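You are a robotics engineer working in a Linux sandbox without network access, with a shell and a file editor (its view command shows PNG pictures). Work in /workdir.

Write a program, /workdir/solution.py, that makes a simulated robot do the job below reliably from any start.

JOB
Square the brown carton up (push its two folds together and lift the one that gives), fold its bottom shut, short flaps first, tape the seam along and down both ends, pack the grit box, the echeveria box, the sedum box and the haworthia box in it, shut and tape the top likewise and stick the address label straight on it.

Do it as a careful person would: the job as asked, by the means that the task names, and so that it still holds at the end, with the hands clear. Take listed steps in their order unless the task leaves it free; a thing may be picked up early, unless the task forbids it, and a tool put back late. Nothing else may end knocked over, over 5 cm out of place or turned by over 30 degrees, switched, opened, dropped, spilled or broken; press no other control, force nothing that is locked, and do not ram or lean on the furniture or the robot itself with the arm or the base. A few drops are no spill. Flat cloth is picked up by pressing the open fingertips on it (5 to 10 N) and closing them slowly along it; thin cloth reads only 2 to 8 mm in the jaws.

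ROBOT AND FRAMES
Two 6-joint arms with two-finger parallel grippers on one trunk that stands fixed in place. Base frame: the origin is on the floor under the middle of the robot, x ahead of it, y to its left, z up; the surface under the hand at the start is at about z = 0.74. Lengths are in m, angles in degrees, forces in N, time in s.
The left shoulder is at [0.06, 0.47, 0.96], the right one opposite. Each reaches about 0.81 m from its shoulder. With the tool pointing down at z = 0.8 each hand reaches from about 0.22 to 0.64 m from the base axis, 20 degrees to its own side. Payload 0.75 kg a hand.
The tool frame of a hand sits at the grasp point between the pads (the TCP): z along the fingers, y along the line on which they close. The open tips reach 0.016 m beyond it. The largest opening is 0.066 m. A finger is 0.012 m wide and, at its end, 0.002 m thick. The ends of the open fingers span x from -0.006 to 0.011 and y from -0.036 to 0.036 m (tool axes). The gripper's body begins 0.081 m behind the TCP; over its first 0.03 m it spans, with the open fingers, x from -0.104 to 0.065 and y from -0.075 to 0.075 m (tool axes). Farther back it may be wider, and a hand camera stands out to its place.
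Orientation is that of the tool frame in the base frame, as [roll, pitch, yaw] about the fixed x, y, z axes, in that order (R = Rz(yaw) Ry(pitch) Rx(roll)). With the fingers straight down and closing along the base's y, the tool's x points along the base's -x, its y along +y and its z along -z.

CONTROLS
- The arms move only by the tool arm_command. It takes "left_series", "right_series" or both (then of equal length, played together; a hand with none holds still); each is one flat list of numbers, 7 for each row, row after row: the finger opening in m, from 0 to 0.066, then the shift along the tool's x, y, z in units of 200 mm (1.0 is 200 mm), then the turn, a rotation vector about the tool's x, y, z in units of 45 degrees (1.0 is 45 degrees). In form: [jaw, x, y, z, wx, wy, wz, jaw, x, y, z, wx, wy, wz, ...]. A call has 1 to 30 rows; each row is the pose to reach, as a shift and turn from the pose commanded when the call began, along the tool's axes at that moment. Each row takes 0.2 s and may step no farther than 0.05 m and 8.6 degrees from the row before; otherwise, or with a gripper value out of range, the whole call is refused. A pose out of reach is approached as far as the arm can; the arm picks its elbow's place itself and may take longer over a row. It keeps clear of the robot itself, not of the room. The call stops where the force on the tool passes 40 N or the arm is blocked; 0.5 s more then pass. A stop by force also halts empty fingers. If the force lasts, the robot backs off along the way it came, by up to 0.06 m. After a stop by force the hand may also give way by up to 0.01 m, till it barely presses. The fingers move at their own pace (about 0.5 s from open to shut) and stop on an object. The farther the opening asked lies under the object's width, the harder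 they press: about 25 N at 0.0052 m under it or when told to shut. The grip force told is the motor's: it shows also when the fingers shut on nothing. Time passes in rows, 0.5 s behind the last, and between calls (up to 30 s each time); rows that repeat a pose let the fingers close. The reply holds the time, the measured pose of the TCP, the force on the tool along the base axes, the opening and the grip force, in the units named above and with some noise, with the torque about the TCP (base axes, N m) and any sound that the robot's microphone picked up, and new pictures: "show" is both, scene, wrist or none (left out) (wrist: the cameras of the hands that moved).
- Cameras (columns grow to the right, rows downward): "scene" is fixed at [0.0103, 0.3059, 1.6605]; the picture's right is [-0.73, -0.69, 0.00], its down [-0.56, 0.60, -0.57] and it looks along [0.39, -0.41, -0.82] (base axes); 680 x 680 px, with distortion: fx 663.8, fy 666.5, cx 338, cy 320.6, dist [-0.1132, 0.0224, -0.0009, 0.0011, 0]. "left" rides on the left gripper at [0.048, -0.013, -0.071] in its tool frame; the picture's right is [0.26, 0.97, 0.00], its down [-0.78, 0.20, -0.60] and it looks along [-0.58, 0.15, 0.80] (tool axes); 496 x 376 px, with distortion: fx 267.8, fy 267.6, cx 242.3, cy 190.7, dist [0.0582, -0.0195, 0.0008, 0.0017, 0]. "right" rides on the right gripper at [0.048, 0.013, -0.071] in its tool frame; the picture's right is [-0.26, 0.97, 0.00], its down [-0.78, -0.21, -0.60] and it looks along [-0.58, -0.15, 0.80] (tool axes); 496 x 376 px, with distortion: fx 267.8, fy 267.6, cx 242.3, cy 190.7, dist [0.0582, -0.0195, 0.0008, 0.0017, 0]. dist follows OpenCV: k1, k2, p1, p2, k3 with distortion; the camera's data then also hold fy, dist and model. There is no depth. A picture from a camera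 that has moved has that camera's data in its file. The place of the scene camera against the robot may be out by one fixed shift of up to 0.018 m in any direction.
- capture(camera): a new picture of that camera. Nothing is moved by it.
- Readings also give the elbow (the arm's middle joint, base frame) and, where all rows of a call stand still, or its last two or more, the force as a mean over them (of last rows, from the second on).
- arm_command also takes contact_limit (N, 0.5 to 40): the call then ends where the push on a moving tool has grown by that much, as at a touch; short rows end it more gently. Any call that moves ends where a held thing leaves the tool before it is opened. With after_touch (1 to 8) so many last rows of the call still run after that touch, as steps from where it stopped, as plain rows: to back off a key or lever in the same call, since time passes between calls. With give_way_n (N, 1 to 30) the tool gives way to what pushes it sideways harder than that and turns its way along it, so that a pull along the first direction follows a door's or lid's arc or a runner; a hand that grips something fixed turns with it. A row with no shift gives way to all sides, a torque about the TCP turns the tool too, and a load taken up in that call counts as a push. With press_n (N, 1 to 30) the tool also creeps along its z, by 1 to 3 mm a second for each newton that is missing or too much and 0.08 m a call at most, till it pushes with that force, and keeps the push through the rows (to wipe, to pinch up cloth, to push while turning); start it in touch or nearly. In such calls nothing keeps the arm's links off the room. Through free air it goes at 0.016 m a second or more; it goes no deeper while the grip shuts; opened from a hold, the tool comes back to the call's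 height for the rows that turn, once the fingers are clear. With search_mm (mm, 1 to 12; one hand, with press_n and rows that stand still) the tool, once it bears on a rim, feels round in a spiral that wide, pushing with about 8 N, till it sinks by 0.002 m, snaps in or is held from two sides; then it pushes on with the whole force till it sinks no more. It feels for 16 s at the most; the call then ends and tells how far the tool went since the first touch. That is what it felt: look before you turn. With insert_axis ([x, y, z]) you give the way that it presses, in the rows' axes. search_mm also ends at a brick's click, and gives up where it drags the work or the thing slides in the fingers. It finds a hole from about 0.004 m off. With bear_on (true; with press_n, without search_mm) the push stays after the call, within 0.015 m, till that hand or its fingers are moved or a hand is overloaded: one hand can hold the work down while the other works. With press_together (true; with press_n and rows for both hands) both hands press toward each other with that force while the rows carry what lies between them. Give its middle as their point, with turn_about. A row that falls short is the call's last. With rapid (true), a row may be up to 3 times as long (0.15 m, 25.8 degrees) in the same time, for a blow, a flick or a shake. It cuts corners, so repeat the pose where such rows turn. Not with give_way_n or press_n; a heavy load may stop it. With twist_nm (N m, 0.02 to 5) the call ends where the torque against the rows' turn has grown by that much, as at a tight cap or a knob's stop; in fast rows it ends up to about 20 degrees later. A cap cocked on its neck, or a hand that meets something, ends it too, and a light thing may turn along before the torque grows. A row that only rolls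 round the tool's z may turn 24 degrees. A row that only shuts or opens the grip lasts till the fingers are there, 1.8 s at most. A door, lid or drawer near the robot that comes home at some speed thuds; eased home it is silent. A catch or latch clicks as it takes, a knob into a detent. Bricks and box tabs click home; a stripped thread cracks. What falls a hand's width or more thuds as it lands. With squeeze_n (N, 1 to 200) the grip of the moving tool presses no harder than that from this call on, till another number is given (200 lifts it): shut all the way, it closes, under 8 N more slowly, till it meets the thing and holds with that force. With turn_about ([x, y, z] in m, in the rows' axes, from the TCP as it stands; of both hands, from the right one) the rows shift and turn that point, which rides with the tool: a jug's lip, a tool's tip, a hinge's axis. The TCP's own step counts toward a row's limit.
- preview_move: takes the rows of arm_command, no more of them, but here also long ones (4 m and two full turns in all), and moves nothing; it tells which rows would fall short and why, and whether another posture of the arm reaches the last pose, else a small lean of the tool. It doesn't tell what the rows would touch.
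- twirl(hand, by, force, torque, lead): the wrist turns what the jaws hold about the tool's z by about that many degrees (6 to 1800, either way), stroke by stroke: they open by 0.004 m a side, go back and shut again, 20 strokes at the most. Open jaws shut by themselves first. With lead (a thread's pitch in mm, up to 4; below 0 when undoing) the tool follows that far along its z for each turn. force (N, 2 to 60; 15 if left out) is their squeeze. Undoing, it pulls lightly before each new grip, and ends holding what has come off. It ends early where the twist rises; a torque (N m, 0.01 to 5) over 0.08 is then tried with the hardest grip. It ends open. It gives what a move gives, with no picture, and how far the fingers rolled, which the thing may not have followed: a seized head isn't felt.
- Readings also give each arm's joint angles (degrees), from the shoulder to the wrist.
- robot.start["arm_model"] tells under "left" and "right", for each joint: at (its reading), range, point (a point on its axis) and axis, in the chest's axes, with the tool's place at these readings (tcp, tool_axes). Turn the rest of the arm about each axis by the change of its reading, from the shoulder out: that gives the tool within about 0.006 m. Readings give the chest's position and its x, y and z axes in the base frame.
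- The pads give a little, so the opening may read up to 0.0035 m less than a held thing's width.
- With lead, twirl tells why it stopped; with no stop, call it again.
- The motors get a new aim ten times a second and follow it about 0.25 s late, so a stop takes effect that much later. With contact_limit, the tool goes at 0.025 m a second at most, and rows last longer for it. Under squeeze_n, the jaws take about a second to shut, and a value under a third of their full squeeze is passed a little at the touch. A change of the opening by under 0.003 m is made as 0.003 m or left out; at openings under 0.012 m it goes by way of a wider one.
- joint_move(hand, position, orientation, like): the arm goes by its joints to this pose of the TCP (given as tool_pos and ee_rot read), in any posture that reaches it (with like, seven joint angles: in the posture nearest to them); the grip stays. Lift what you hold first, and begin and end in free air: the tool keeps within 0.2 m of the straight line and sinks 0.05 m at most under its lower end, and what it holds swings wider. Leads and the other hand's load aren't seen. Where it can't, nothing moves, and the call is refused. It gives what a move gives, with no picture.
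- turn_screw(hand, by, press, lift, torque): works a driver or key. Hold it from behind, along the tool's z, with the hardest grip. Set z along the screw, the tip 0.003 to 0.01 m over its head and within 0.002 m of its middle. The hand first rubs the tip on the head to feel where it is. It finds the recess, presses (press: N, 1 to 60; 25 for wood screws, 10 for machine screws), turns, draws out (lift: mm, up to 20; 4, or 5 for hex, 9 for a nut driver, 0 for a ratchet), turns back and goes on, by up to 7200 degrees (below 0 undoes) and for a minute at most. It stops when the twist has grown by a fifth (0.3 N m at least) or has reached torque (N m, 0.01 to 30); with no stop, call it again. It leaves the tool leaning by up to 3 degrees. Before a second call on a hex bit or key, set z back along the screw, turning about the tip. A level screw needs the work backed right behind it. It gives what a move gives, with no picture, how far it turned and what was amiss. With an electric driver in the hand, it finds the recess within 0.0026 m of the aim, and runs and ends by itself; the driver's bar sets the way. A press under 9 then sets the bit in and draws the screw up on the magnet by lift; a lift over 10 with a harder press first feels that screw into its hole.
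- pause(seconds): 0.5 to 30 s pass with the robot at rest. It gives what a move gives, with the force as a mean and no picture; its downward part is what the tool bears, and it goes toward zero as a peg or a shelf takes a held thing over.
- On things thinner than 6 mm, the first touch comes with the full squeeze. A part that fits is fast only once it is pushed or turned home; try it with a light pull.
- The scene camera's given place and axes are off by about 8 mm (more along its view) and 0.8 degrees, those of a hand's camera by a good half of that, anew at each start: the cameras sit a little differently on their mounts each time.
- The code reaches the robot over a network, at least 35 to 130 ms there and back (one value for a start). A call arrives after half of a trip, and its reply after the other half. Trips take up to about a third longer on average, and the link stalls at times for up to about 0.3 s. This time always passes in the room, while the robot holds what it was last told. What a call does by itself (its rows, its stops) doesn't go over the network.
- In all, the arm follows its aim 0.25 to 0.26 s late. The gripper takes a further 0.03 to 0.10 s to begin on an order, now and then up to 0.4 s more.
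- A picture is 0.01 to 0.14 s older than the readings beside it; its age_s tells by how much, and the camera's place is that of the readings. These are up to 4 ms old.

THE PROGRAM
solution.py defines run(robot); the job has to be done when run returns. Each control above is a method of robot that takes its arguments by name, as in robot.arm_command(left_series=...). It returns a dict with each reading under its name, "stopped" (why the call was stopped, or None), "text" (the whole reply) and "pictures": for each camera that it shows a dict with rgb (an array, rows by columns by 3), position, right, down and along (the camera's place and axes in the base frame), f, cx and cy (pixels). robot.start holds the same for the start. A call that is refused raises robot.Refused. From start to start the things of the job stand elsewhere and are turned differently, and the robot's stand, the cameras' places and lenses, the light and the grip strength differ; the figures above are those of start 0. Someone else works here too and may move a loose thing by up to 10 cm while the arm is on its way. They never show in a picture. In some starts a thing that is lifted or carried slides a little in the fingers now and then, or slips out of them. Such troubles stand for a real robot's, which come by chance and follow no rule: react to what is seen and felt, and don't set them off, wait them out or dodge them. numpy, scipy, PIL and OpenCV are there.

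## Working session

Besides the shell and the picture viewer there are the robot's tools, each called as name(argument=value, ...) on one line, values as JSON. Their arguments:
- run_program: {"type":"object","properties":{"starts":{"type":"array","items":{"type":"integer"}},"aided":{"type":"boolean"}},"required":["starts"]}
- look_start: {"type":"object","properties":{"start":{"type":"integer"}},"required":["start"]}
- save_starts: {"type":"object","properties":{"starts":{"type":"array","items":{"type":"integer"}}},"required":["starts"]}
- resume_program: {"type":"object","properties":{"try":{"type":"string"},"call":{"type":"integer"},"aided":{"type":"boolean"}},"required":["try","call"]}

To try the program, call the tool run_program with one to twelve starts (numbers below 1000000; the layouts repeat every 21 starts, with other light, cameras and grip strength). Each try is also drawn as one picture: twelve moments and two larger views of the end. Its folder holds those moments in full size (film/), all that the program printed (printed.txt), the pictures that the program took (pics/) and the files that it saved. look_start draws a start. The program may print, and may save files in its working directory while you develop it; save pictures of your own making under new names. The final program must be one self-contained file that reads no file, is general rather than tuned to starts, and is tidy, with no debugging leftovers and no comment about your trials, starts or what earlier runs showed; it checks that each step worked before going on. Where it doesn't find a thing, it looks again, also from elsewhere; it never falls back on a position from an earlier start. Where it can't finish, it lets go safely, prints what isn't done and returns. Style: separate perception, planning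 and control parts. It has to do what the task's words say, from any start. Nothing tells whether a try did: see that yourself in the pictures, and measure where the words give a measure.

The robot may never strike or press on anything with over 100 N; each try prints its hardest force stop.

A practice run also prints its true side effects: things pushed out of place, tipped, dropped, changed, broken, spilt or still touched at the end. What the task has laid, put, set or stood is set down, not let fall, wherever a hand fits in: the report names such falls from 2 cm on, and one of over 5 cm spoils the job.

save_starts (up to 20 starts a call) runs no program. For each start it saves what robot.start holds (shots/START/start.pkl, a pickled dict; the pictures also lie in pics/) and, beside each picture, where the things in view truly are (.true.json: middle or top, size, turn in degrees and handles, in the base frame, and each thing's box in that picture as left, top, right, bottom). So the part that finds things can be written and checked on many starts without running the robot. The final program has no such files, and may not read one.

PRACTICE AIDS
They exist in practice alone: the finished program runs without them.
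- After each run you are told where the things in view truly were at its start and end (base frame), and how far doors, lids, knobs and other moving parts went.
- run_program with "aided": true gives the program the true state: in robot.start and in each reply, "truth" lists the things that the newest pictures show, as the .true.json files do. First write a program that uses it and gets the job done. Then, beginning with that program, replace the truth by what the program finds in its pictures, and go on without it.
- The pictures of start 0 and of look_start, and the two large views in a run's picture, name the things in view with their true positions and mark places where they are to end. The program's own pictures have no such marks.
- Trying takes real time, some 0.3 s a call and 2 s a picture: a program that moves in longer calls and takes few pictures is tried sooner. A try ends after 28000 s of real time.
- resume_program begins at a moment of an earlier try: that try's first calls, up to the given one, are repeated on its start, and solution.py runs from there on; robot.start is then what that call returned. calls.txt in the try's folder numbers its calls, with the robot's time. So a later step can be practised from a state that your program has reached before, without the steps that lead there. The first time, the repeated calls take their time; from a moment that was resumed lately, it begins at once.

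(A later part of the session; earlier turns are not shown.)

```bash
cd /workdir; wc -l src/*; cat tmp/e.py
```

```text
    26 src/0_head.py
   194 src/1_geometry.py
   224 src/2a_camera.py
    98 src/2b_things.py
   147 src/2c_matching.py
   254 src/2d_finding.py
   205 src/3a_body.py
   444 src/3b_plans.py
   102 src/3c_boxes.py
   297 src/4_control.py
   734 src/5_job.py
  2725 total
def trial(robot):
    DEV.tries = 4
    flow(dev_new(robot))
```

```bash
cd /workdir; cat src/5_job.py | sed -n 1,520p
```

```text
# ----------------------------------------------------------------------------
# The job
# ----------------------------------------------------------------------------

def check(condition, trouble):
    if not condition:
        raise Failure(trouble)


class Worker:
    """Moving about, looking, and keeping track of the things."""

    def __init__(self, robot):
        self.arms = Arms(robot, Calibration())
        self.scene = Scene()

    @property
    def things(self):
        return self.scene.things

    @property
    def carton(self):
        return self.scene.carton

    @property
    def rim(self):
        return self.scene.carton.rim

    def set_flaps(self, angles):
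        self.scene.carton = self.carton.with_flaps(angles)

    def blocks(self, *without):
        unknown = [] if self.scene.table else [Block(vec(0.5, 0, 0.78), np.eye(3), vec(0.6, 1.6, 0.08))]
        return BACKDROP + unknown + self.scene.blocks(*without)

    def room(self, hand):
        return Room(self.blocks(), self.arms.spheres(OTHER[hand]))

    def idle(self, hands=HANDS):
        """Those of the hands that neither hold nor press on anything."""
        return [hand for hand in hands
                if not self.arms.load[hand].weight and not self.arms.goal(hand).push.any()]

    def reach(self, hand, way, *without, shoo=False):
        """Bring the hand to the start of the way, in the posture that follows it best.
        With `shoo`, the other hand makes room for it."""
        q, comfort = best_posture(hand, way)
        check(comfort > -9, f"the {hand} arm cannot follow its way from {np.round(way[0].p, 2)}")
        if way[0].jaw != self.arms.goal(hand).jaw:
            self.arms.grip(hand, way[0].jaw, rows=1)
        other = self.arms.spheres(OTHER[hand])
        if shoo and Room([], other).gap(*self.arms.spheres(hand, q), table=False) < 0.02:
            self.park(OTHER[hand])
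        self.arms.travel(hand, q, self.blocks(*without))

    def park(self, *hands):
        for hand in self.idle(hands or HANDS):
            if np.abs(self.arms.state[hand].q - PARKED[hand]).max() > 5:
                self.arms.travel(hand, PARKED[hand], self.blocks())

    def view_from(self, hand, goal):
        """The hand's view from a pose, in a list that is empty where there is no such pose."""
        if goal is None:
            return []
        self.reach(hand, [goal], shoo=True)
        return [self.arms.view(hand)]

    def look_at(self, target, aside=0):
        """Views of a place from the idle hands and from the scene camera."""
        views = []
        for hand in self.idle():
            room = Room(self.blocks()) if self.idle([OTHER[hand]]) else self.room(hand)
            views += self.view_from(hand, best_viewpoint(hand, target, aside, room))
        return views + [self.arms.view("scene")]

    def overview(self, turn=0):
        """Views of the whole table."""
        views = []
        for hand, x, y, azimuth, dip, distance in OVERVIEWS:
            self.park(OTHER[hand])
            goal = viewpoint(vec(x, y, TABLE), azimuth + turn, dip, distance)
            if self.idle([hand]) and merit(hand, [goal], self.room(hand)) > 0:
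                views += self.view_from(hand, goal)
        self.park()
        return views + [self.arms.view("scene")]

    def survey(self):
        """Calibrate the arms and the cameras, and find everything."""
        arms, scene = self.arms, self.scene
        self.park()
        views = [arms.view("scene")]
        for hand in HANDS:
            for q in SURVEY[hand]:
                arms.travel(hand, vec(*q), self.blocks())
                views.append(arms.view(hand))
            self.park(hand)
        check(arms.calibration.solve(views), "the pictures share too few features to calibrate by")
        arms.calibration.balance(views)
        for hand in HANDS:
            arms.rest_here(hand)
        views += self.overview()
        scene.table = find_table(views)
        for name in ("flat", "gun", "label", *reversed(BOX_SIZES)):
            if not scene.find(name, views):
                self.search(name)

    def search(self, name):
        """Look for a thing round its last place, and then all over the table."""
        if name in self.things:
            views = self.look_at(self.things[name].centre)
            if self.scene.find(name, self.scene.uncluttered(views), 0.13):
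                return
        for turn in (0, 25, -25):
            if self.scene.find(name, self.scene.uncluttered(self.overview(turn))):
                return
        raise Failure(f"the {name} cannot be found")

    def see_carton(self, *others):
        """Find the carton as it is thought to be, or in one of the other states."""
        for aside in (0, 30, -30):
            views = self.look_at(vec(*self.carton.pose[:2], TABLE + 0.1), aside)
            cover = self.scene.cover(views)
            carton, sureness = max((find_carton(cover, carton) for carton in (self.carton, *others)),
                                   key=lambda found: cover.score(found[0].plates()))
            if sureness > 1:
                self.scene.carton = carton
                self.scene.update(views)
                return views
        raise Failure("the carton cannot be found")

    def arrive(self, ways):
        """Bring the hands to the starts of their ways, with an idle one out of the way."""
        for hand in HANDS:
            if hand not in ways:
                self.park(hand)
        for k, (hand, way) in enumerate(ways.items()):
            self.reach(hand, way, shoo=k == 0)

    def shows_at(self, name, views):
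        """The thing as the views show it at its known place; None if they do not."""
        seen, sureness = self.scene.refit(name, self.scene.uncluttered(views))
        stayed = is_near(pose_of(seen), pose_of(self.things[name]), 0.012, 5 if name == "flat" else 10)
        return seen if sureness > 1 and stayed else None

    def approach(self, name, **ways):
        """Bring the hands to their ways' starts and look at the thing from there.
        False if the thing is no longer where the ways were planned for."""
        self.arrive(ways)
        planned, cameras = self.things[name], (*HANDS, "scene") if name == "flat" else ways
        if seen := self.shows_at(name, map(self.arms.view, cameras)):
            self.things[name] = planned if name == "flat" else seen
            return True
        self.search(name)
        if not is_near(pose_of(self.things[name]), pose_of(planned), 0.008, 3 if name == "flat" else 6):
            return False
        self.arrive(ways)
        return True

    def holds(self, hand, width):
        return width - 0.006 < self.arms.opening(hand) < min(width + 0.012, OPEN - 0.004)

    def let_go(self, hand, *way, jaw=OPEN):
        self.arms.grip(hand, jaw)
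        self.arms.load[hand] = Load()
        self.arms.end_trail(hand)
        self.arms.move(**{hand: [replace(goal, jaw=jaw) for goal in way]}, speed=0.1)
        self.arms.end_trail(hand)


class BoxSteps(Worker):
    """Putting boxes aside and packing them."""
    held_box = None         # the hand, the name and the grasp

    def boxes(self):
        return [name for name in BOX_SIZES if name in self.things]

    def surround(self, hand, name, grasp):
        """Bring the open fingers down round the box; False if it is no longer there."""
        arms = self.arms
        for last in (False, True):
            if not self.approach(name, **{hand: grasp.way(self.things[name])}):
                break
            way = grasp.way(self.things[name])
            arms.move(**{hand: way}, speed=0.08)
            if arms.lag(hand)[2] > -0.012 and (last or self.shows_at(name, [arms.view(hand)])):
                return True
            arms.move(**{hand: way[0]}, speed=0.08)
        return False

    def take_box(self, hand, name, grasp):
        """Lift the box; False if it was not where it had been, or did not stay in the fingers."""
        if not self.surround(hand, name, grasp):
            return False
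        arms, box = self.arms, self.things[name]
        above, opening = grasp.way(box)[0], arms.grip(hand, 0.0, BOX_SQUEEZE, 6)
        if opening > box.size[1] - 0.008:
            held = grasp.held(box.size)
            arms.load[hand] = Load(1.2, held.centre, outline=held.lattice())
            self.held_box = hand, name, grasp
            arms.end_trail(hand)
            arms.move(**{hand: replace(above, jaw=0.0)}, speed=0.08)
            arms.end_trail(hand)
            if self.holds(hand, box.size[1]):
                return True
        elif abs(opening - box.size[2]) < 0.004:
            self.things[name] = on_its_side(box)
        self.held_box = None
        self.let_go(hand, above)
        self.search(name)
        return False

    def put_box(self, way, jaw=OPEN):
        """Set the held box down at the way's end; False if it was lost before."""
        hand, name, _ = self.held_box
        arms, way, width = self.arms, [replace(goal, jaw=0.0) for goal in way], self.things[name].size[1]
        self.reach(hand, way, name)
        if self.holds(hand, width):
            arms.move(**{hand: way[:-1]}, speed=0.1)
            arms.move(**{hand: way[-1].shifted(-0.002 * UP)}, speed=0.05)
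            check(arms.lag(hand)[2] > -0.015, f"the {name} box does not go down to its place")
        else:
            way = way[:1] * 2
        held, self.held_box = self.holds(hand, width), None
        self.let_go(hand, *way[-2::-1], jaw=jaw)
        return held

    def put_box_back(self):
        if self.held_box:
            _, name, grasp = self.held_box
            self.put_box(grasp.settled().way(self.things[name]))

    def transfer(self, name, spots, obstacles):
        """Take a box to the best of the rated spots; False if no hand can."""
        plan = best_transfer(self.things[name], spots, Room(obstacles))
        if plan is not None and self.take_box(plan[0], name, plan[1]):
            if self.put_box(plan[1].settled().way(plan[2])):
                self.things[name] = plan[2]
            else:
                self.search(name)
        return plan is not None

    def put_one_aside(self, area):
        """Take one box out of the area, or from where the carton will bar it; False if none is there."""
        later = Carton("upright", pose_of(WORK_PLACE), 0, SPREAD_FLAPS).plates()
        for name in self.boxes():
            box, others = self.things[name], self.blocks(name, "flat", "carton")
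            if (clash(area, [box], 0.005)
                    or not any(rated_grasps(hand, box, MOVING_GRASPS, Room(others + later))
                               for hand in HANDS)):
                for barred in (self.blocks(name, "flat") + area + later, self.blocks(name) + [box]):
                    if self.transfer(name, spare_spots(box, self.scene.table, Room(barred)),
                                     self.blocks(name)):
                        return True
        return False

    def clear(self, area):
        for _ in range(6):
            if not clash(area, [self.things[name] for name in self.boxes()], 0.005):
                return
            self.put_one_aside(area)
        raise Failure("a box stays in the way")

    def pack(self, name):
        for _ in range(6):
            box, others = self.things[name], self.blocks(name)
            grasps = rated_grasps("right", box, PACKING_GRASPS, Room(others))
            if not grasps:
                check(self.transfer(name, handover_spots(box.size, self.scene.table, Room(others)), others)
                      or self.transfer(name, spare_spots(box, self.scene.table, Room(others)), others),
                      f"no hand can take the {name} box")
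            elif self.take_box("right", name, grasps[0][1]):
                way = packing_way(self.rim, list(BOX_SIZES).index(name), grasps[0][1].held(box.size))
                if self.is_packed(name, self.put_box(way, box.size[1] + 0.008)):
                    del self.things[name]
                    return
        raise Failure(f"the {name} box could not be packed")

    def is_packed(self, name, set_down):
        """Whether the box shows in the carton, or was set down there and shows nowhere else."""
        above = viewpoint(self.rim.at(0, 0, -0.05), self.rim.yaw + 90, 82, 0.28, 24)
        if (box_share(self.arms.view("right"), name, self.rim) > 0.42
                or box_share(*self.view_from("right", above), name, self.rim) > 0.42):
            return True
        try:
            self.search(name)
        except Failure:
            check(set_down, f"the {name} box is lost")
            return True
        return False


class CartonSteps(BoxSteps):
    """Squaring, folding and turning the carton."""
    base = None             # where its lower wall lay when it opened

    def begin(self, **ways):
        """Bring the hands to the starts of their ways, and see that the carton has stayed."""
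        self.arrive(ways)
        planned = self.carton.pose
        cover = self.scene.cover([self.arms.view(name) for name in (*ways, "scene")])
        seen, sureness = find_carton(cover, self.carton, rigid=True)
        if sureness < 1 or not is_near(seen.pose, planned, 0.012, 5):
            self.see_carton()
            check(is_near(self.carton.pose, planned, 0.008, 4), "the carton has moved")
            self.arrive(ways)

    def place_flat(self):
        """Clear the table's middle and draw the flat carton there."""
        effort = 0.02
        for _ in range(12):
            flat = self.things["flat"]
            place = squaring_place(flat, gun_blocks(self.things["gun"]) + [feeder_of(self.things["label"])],
                                   [self.things[name] for name in self.boxes()], effort)
            if place is None:
                break
            if self.put_one_aside(squaring_lane(lower_wall(place)) + slide_track(flat, place) + WORK_AREA):
                continue
            if place is flat:
                return
            ways = sliding_ways(flat, place, Room(self.blocks("flat")))
            if self.approach("flat", **ways):
                for part, speed in ((slice(2), 0.1), (slice(2, 6), 0.03), (slice(6, 7), 0.1)):
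                    self.arms.move(**{hand: way[part] for hand, way in ways.items()}, speed=speed, spin=12)
                self.things["flat"], effort = place, 2 * effort
                self.search("flat")
        raise Failure("there is no room to square the carton")

    def open_flat(self, jaw, force):
        """Push the folds together and lift the right one, if it gives."""
        arms = self.arms
        self.place_flat()
        base = lower_wall(self.things["flat"])
        legs = pushing_legs(base, jaw)
        whole = legs + [lifting_leg(base, jaw, (20, 55, 90)), dict(right=overbending_ways(base)[0])]
        if not self.approach("flat", **{hand: goals_of(whole, hand) for hand in HANDS}):
            return
        arms.perform(legs)
        tips = [(arms.pose(hand).tip - base.centre) @ base.R for hand in HANDS]
        base = self.base = replace(base, centre=base.at((tips[0][0] + tips[1][0] - WIDTH) / 2, 0, 0))
        span = norm(tips[1] - tips[0])
        if span > FLAT[0] - 0.008:
            arms.move(**lifting_leg(base, jaw, (5, 6, 6.5, 7, 12, 20, 28), force))
        if 0.006 < span - norm(arms.pose("right").tip - arms.pose("left").tip) < 0.035:
            del self.things["flat"]
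            self.raise_fold(base, 34)
        else:
            arms.move(left=fold_stop(base, 0, jaw), right=fold_pusher(base, 0.27, 0.012, 0), speed=0.03)
            arms.move(right=[fold_pusher(base, 0.285, z, 0) for z in (0.012, 0.09)], speed=0.06)
            arms.move(left=leaving_stop(arms.goal("left"), base), speed=0.08)
            self.search("flat")

    def raise_fold(self, base, start):
        """Begins with the hands at the folds and the carton open to the angle `start`."""
        arms, (bend, off) = self.arms, overbending_ways(base)
        self.scene.carton = Carton("lying", pose_of(base))
        angles = [start] + [angle for angle in (40, 48, 55, 60, 70, 78, 84, 90, 93) if angle > start]
        arms.move(**lifting_leg(base, arms.goal("left").jaw, angles))
        arms.move(left=leaving_stop(arms.goal("left"), base), speed=0.05)
        self.park("left")
        arms.move(right=bend, speed=0.03)
        arms.pause(12)
        arms.move(right=off, speed=0.04)
        arms.end_trail("right")
        self.see_carton()

    def reopen(self):
        """Raise the fold of a carton that has sagged back."""
        seen = standing_at(self.carton.pose, np.zeros(3))
        seen = replace(seen, centre=seen.at(WIDTH / 2 * sin(self.carton.skew), 0, 0))
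        back = np.clip((self.base.centre - seen.centre) @ seen.R[:, 0], 0, 0.12)
        base, start = replace(seen, centre=seen.at(back, 0, 0)), min(84 + self.carton.skew, 75)
        self.clear(squaring_lane(seen))
        legs = catching_legs(seen, base, start)
        whole = legs + [lifting_leg(base, 0.0037, (start, 90)), dict(right=overbending_ways(base)[0])]
        self.begin(**{hand: goals_of(whole, hand) for hand in HANDS})
        self.arms.perform(legs)
        self.raise_fold(base, start)

    def square(self):
        for jaw, force in ((0.0037, 15), (0.003, 20), (0.0045, 20), (0.0037, 22)):
            if self.carton is None:
                self.open_flat(jaw, force)
        check(self.carton, "the flat carton does not open")
        if self.carton.skew < -7:
            self.reopen()
        check(abs(self.carton.skew) < 10, "the carton is not square")

    def stand(self):
        if self.carton.stance != "lying":
            return
        self.clear(WORK_AREA)
        arms, lying = self.arms, self.carton
        enter, carry, leave = standing_ways(self.rim, WORK_PLACE)
        self.begin(right=enter + carry + leave)
        arms.move(right=enter[1:], speed=0.08)
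        check(arms.grip("right", 0.0) > 0.001, "the fingers have missed the carton's wall")
        arms.move(right=carry[:-1], speed=0.08, spin=25)
        arms.move(right=carry[-1], speed=0.03)
        self.scene.carton = Carton("bottom up", pose_of(WORK_PLACE), lying.skew)
        self.let_go("right", *leave, jaw=0.03)
        self.see_carton(lying)
        check(self.carton.stance != "lying", "the carton does not stand")

    def centre_carton(self):
        """Slide the standing carton back to the work place, if it has left that."""
        place = pose_of(WORK_PLACE)
        if is_near(self.carton.pose, place, 0.022, 8):
            return
        self.clear(WORK_AREA)
        ways = {hand: shifting_way(hand, self.carton.pose, place, Room(self.blocks("carton")))
                for hand in HANDS}
        self.begin(**ways)
        self.arms.move(**ways, speed=0.04, spin=15)
        self.scene.carton = replace(self.carton, pose=place)
        self.see_carton()
        check(is_near(self.carton.pose, place, 0.025, 10), "the carton is not at the work place")

    def fold_short_flaps(self):
        if max(self.carton.flaps[FAR], self.carton.flaps[NEAR]) > 30:
            return
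        self.centre_carton()
        arms, ways = self.arms, {hand: short_flap_way(self.rim, hand) for hand in HANDS}
        self.begin(**ways)
        arms.move(**{hand: ways[hand][1] for hand in HANDS})
        arms.move(**{hand: ways[hand][2:-3] for hand in HANDS}, speed=0.06)
        arms.pause(10)
        arms.move(**{hand: ways[hand][-3:] for hand in HANDS}, speed=0.06)
        self.set_flaps({RIGHT: 75, LEFT: 75})
        self.see_carton()
        check(min(self.carton.flaps[RIGHT], self.carton.flaps[LEFT]) > 50, "a short flap still stands up")

    def fold_far_flap(self):
        """Ends with the left hand holding that flap over the short ones."""
        arms, rim, start = self.arms, self.rim, self.carton.flaps[FAR]
        enter = [flap_pinch(rim, start, 0.05, back) for back in (0.07, 0)]
        fold = [flap_pinch(rim, angle, 0.0) for angle in np.linspace(start, 39, 5)]
        further = [flap_pinch(rim, angle, 0.0) for angle in (52, 65)]
        wedge = wedge_way(rim)[:3 if max(start, self.carton.flaps[NEAR]) < 30 else 1]
        self.begin(left=enter + fold + further, right=wedge)
        arms.move(left=enter, speed=0.06)
        arms.move(right=wedge, speed=0.06)
        check(arms.grip("left", 0.0) > 0.001, "the fingers have missed the far flap")
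        arms.move(left=fold, speed=0.04, spin=20)
        arms.move(right=wedge[::-1], speed=0.08)
        arms.move(left=further, speed=0.04, spin=20)
        self.set_flaps({FAR: 65})

    def fold_near_flap(self):
        """Ends with the right hand holding that flap down, and the left one free."""
        arms, rim, pinch = self.arms, self.rim, self.arms.goal("left")
        braced = not self.idle(["left"])
        near = near_flap_way(rim, min(self.carton.flaps[NEAR], 55), braced)
        self.reach("right", near, shoo=True)
        arms.move(right=near[1])
        if braced:
            arms.move(right=near[2:-1], left=[against(pinch, goal) for goal in near[2:-1]], speed=0.05)
            arms.move(left=flap_pinch(rim, 42, 0.0), spin=20)
            self.let_go("left", flap_pinch(rim, 42, 0.02, 0.07), jaw=0.02)
        else:
            arms.move(right=near[2:-1], speed=0.05)
        self.set_flaps({FAR: 40, NEAR: 90})
        return near[-1]

    def fold_long_flaps(self):
        """Ends with the left hand holding both flaps down."""
        arms, taped, away = self.arms, self.carton.is_shut, None
        self.centre_carton()
        if not taped:
            if min(self.carton.flaps[FAR], self.carton.flaps[NEAR]) < 30:
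                self.fold_far_flap()
            away = self.fold_near_flap()
        press = seam_press_way(self.rim)
        self.reach("left", press + steady_way(self.rim), shoo=True)
        arms.move(left=press, speed=0.08)
        if away:
            arms.move(right=away)
        self.set_flaps(dict.fromkeys(range(4), 90))
        views = self.look_at(self.rim.at(0, 0, -0.03)) + [arms.view("left")]
        seen, sureness = find_carton(self.scene.cover(views), self.carton, rigid=taped)
        check(arms.lag("left")[2] > -0.012 and min(seen.flaps[FAR], seen.flaps[NEAR]) > 70,
              "the flaps do not lie flat")
        if sureness > 1:
            self.scene.carton = replace(self.carton, pose=seen.pose)

    def turn_over(self):
        if self.carton.stance != "bottom up":
            return
        self.centre_carton()
        self.clear(WORK_AREA)
        ways, before = turning_ways(self.rim, WORK_PLACE), self.carton
        self.begin(**{hand: [goal for way in ways.values() for goal in way[hand]] for hand in HANDS})
        for name, way in ways.items():
            self.arms.move(**way, speed=0.025 if name in ("clamp", "down") else 0.07, spin=30)
        self.scene.carton = Carton("upright", pose_of(WORK_PLACE))
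        views = self.see_carton()
        if tape_share(views, self.rim, -1, np.linspace(0.065, 0.085, 4)) == 0:
            self.scene.carton = replace(before, pose=self.carton.pose)
            raise Failure("the carton has not turned over")

    def spread_flaps(self):
        self.centre_carton()
        arms, ways = self.arms, {hand: spreading_way(self.rim, hand) for hand in HANDS}
        self.begin(**ways)
        arms.move(**{hand: ways[hand][1] for hand in HANDS}, speed=0.08)
        arms.lead(6, **{hand: ways[hand][2:-2] for hand in HANDS})
        arms.pause(5)
        arms.move(**{hand: ways[hand][-2:] for hand in HANDS}, speed=0.06)
        self.scene.carton = replace(self.carton, flaps=SPREAD_FLAPS)
        self.see_carton()
        check(self.carton.flaps[FAR] < -8 and self.carton.flaps[NEAR] < -25, "a long flap still stands up")


class SealingSteps(CartonSteps):
    """Taping and labelling."""
    held_gun = None         # in the tool's axes
    gun_home = None

    def take_gun(self):
        arms = self.arms
        for _ in range(4):
```

```bash
cd /workdir; cat src/5_job.py | sed -n 520,740p
```

```text
        for _ in range(4):
            if self.approach("gun", right=gun_lift(gun_grip(self.things["gun"]))[::-1]):
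                up = gun_lift(gun_grip(self.things["gun"]))
                arms.move(right=up[::-1], speed=0.08)
                arms.grip("right", 0.0, rows=5)
                if self.holds("right", 0.022):
                    break
                self.let_go("right", *up[1:], jaw=0.045)
                self.search("gun")
        else:
            raise Failure("the fingers do not get hold of the tape gun")
        self.gun_home = self.gun_home or self.things["gun"]
        self.hold_gun(gripped_gun())
        arms.end_trail("right")
        arms.move(right=[replace(goal, jaw=0.0) for goal in up], speed=0.04)

    def hold_gun(self, held):
        self.held_gun = held
        outline = np.vstack([block.lattice(0.07) for block in gun_blocks(held)])
        self.arms.load["right"] = Load(GUN_WEIGHT, held.at(*GUN_CENTRE), held.at(*ROLLER), outline)

    def check_gun(self):
        if not self.holds("right", 0.022):
            self.held_gun, self.arms.load["right"] = None, Load()
            raise Failure("the tape gun has left the hand")

    def see_held_gun(self):
        """Hold the gun up beside the carton and see how it sits in the fingers."""
        self.check_gun()
        self.arms.glide("right", gun_goal(self.held_gun, self.rim, *TAPING["bring"][0]), self.blocks("gun"))
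        self.check_gun()
        views = [self.arms.view(name) for name in ("left", "scene")]
        held, sureness = find_held_gun(views, self.arms.pose("right"), gripped_gun())
        if sureness > 1:
            self.hold_gun(held)

    def roll(self, lane, stretch, speed=0.04):
        self.arms.move(right=gun_way(self.held_gun, lane, *TAPING[stretch]), speed=speed, spin=20)
        self.check_gun()

    def roll_and_feel(self, lane, stretch):
        """Roll, and return the lane as it lies by the face that the roller has come to press on."""
        self.roll(lane, stretch)
        goal, moved = self.arms.goal("right"), 0.0
        along = unit(goal.push)
        for _ in range(3):
            step = np.clip(moved - self.arms.lag("right") @ along, -0.015, 0.02) - moved
            if abs(step) < 0.002:
                break
            moved += step
            self.arms.move(right=replace(goal, p=goal.p + moved * along), speed=0.03)
        self.check_roller()
        return replace(lane, centre=lane.centre + moved * along)

    def put_gun_back(self):
        if self.held_gun is None:
            return
        self.check_gun()
        arms, up = self.arms, gun_lift(replace(gun_grip(self.gun_home), jaw=0.0))
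        for goal in (gun_goal(self.held_gun, self.rim, *TAPING["bring"][0]), up[-1]):
            arms.glide("right", goal, self.blocks("gun"))
        arms.move(right=up[:0:-1], speed=0.06)
        arms.lower("right", up[0].shifted(0.002 * UP))
        self.check_gun()
        self.let_go("right", *up[1:], jaw=0.045)
        self.things["gun"], self.gun_home, self.held_gun = self.gun_home, None, None

    def check_roller(self):
        check(norm(self.arms.lag("right")) < 0.013, "the gun's roller has left its way")

    def roll_tape(self):
        """Begins with the left hand holding the flaps down."""
        arms, rim = self.arms, self.rim
        pressed, steady = arms.goal("left"), steady_way(rim)
        self.roll(rim, "bring", 0.12)
        lane = self.roll_and_feel(rim, "start")
        lane = self.roll_and_feel(lane, "climb")
        self.roll(lane, "first half")
        self.check_roller()
        arms.move(left=[pressed.shifted(0.02 * UP), pressed.shifted(rim.way(-0.02, 0.06, 0.03), jaw=0.0)]
                  + steady, speed=0.08)
        arms.leave_by("left", 0.04 * UP)
        lane = self.roll_and_feel(lane, "second half")
        for deeper in (0, 0.005):
            arms.heard = ""
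            self.roll(replace(lane, centre=lane.at(deeper, 0, 0)), "descend", 0.025)
            if "rip" in arms.heard:
                break
        arms.heard = ""
        self.roll(lane, "cut")
        if "snap" not in arms.heard:
            self.roll(lane, "cut deeper")
        self.roll(lane, "leave", 0.1)
        arms.move(left=steady[::-1], speed=0.08)
        arms.trail.clear()

    def bare_stretch(self):
        """Look where tape is missing; None if nowhere."""
        views = self.see_carton()
        views += self.view_from("right", end_viewpoint(self.rim, self.room("right")))
        for end, where in ((0, "along the seam"), (-1, "down the left end"), (1, "down the right end")):
            share = tape_share(views, self.rim, end)
            if share is not None and share <= 0.7:
                return where
        return None

    def seal(self):
        if self.carton.is_shut and not self.bare_stretch():
            return
        self.fold_long_flaps()
        self.take_gun()
        self.see_held_gun()
        try:
            self.roll_tape()
        except Failure:
            self.arms.leave_by("right", 0.08 * UP)
            raise
        self.put_gun_back()
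        where = self.bare_stretch()
        check(not where, f"the tape does not run {where}")

    def take_label(self):
        """Peel the label off; returns the ways to go on by."""
        arms, room = self.arms, Room(self.blocks("label", "feeder", "carton"))
        self.park("right")
        self.search("label")
        self.park("right")
        ways = max((label_ways(self.things["label"], self.rim, roll, twist)
                    for twist in (0, -10, -20, -30, -40) for roll in (-90, 90)),
                   key=lambda ways: min(merit("left", sum(ways.values(), []), room), 0.5))
        self.reach("left", sum(ways.values(), []))
        arms.move(left=ways["enter"], speed=0.06)
        arms.grip("left", 0.0, rows=5)
        arms.move(left=ways["peel"], speed=0.04)
        return ways

    def stick_label(self):
        self.centre_carton()
        arms, ways, rim = self.arms, self.take_label(), self.rim
        arms.move(left=ways["bring"], speed=0.08)
        arms.move(left=ways["lay"], speed=0.03)
        self.reach("right", [label_press(rim, 0.03, 0.03, rise=0.06), label_press(rim, -0.04, 0.03)])
        arms.move(right=[label_press(rim, 0.03, 0.03, rise=0.01), label_press(rim, 0.03, 0.03)], speed=0.05)
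        arms.move(left=ways["leave"], speed=0.03)
        arms.end_trail("left")
        arms.move(right=[label_press(rim, x, 0.03, rise=rise) for x, rise in
                         ((0.03, 0.012), (0, 0.012), (0, 0), (0, 0.012), (-0.038, 0.012), (-0.038, 0),
                          (-0.038, 0.06))], speed=0.05)
        views, rim = self.see_carton(), self.rim
        label, sureness = find_label(views, poses_round(rim.at(0, LABEL_SIDE, 0), 0.04, 0.005,
                                                        rim.yaw - 90 + np.arange(-30, 31, 5)),
                                     rim.centre[2] + CARD - TABLE)
        check(sureness > 1, "the label is not on the carton")
        if abs(wrap(label.yaw - rim.yaw, 180)) < 80:
            print("The label sits askew.")


class Job(SealingSteps):
    """The steps in their order, each tried again where it fails."""

    def steps(self):
        return [("find the things", self.survey),
                ("square the carton up", self.square),
                ("stand it bottom up", self.stand),
                ("fold the short bottom flaps", self.fold_short_flaps),
                ("shut and tape the bottom", self.seal),
                ("turn the carton over", self.turn_over),
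                ("spread the top flaps", self.spread_flaps),
                *((f"pack the {name} box", partial(self.pack, name)) for name in BOX_SIZES),
                ("see where the carton stands", self.see_carton),
                ("fold the short top flaps", self.fold_short_flaps),
                ("shut and tape the top", self.seal),
                ("stick the label on", self.stick_label),
                ("take the hands away", self.park)]

    def withdraw(self):
        """Back out of whatever the hands are at, and put back what they hold."""
        for action in (self.arms.retrace, self.put_box_back, self.put_gun_back, self.park):
            try:
                action()
            except Exception as failure:
                print(f"While backing out, {failure}.")

    def review(self):
        """See how things stand after a failure, with empty hands."""
        self.put_box_back()
        self.put_gun_back()
        if self.carton:
            stood = Carton("bottom up", pose_of(WORK_PLACE), self.carton.skew)
            self.see_carton(*[stood] * (self.carton.stance == "lying"))
        elif "flat" in self.things:
            self.search("flat")
        if self.gun_home:
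            self.search("gun")

    def attempt(self, what, step, tries=4):
        for k in range(tries):
            self.arms.trail.clear()
            try:
                if k:
                    self.review()
                step()
                return True
            except Exception as failure:
                print(f"Could not {what}: {failure}.")
                self.withdraw()
        return False


def run(robot):
    job = Job(robot)
    steps = job.steps()
    while steps and job.attempt(*steps[0]):
        del steps[0]
    print("Not done: " + "; ".join(what for what, _ in steps) + "." if steps else "The job is done.")
```

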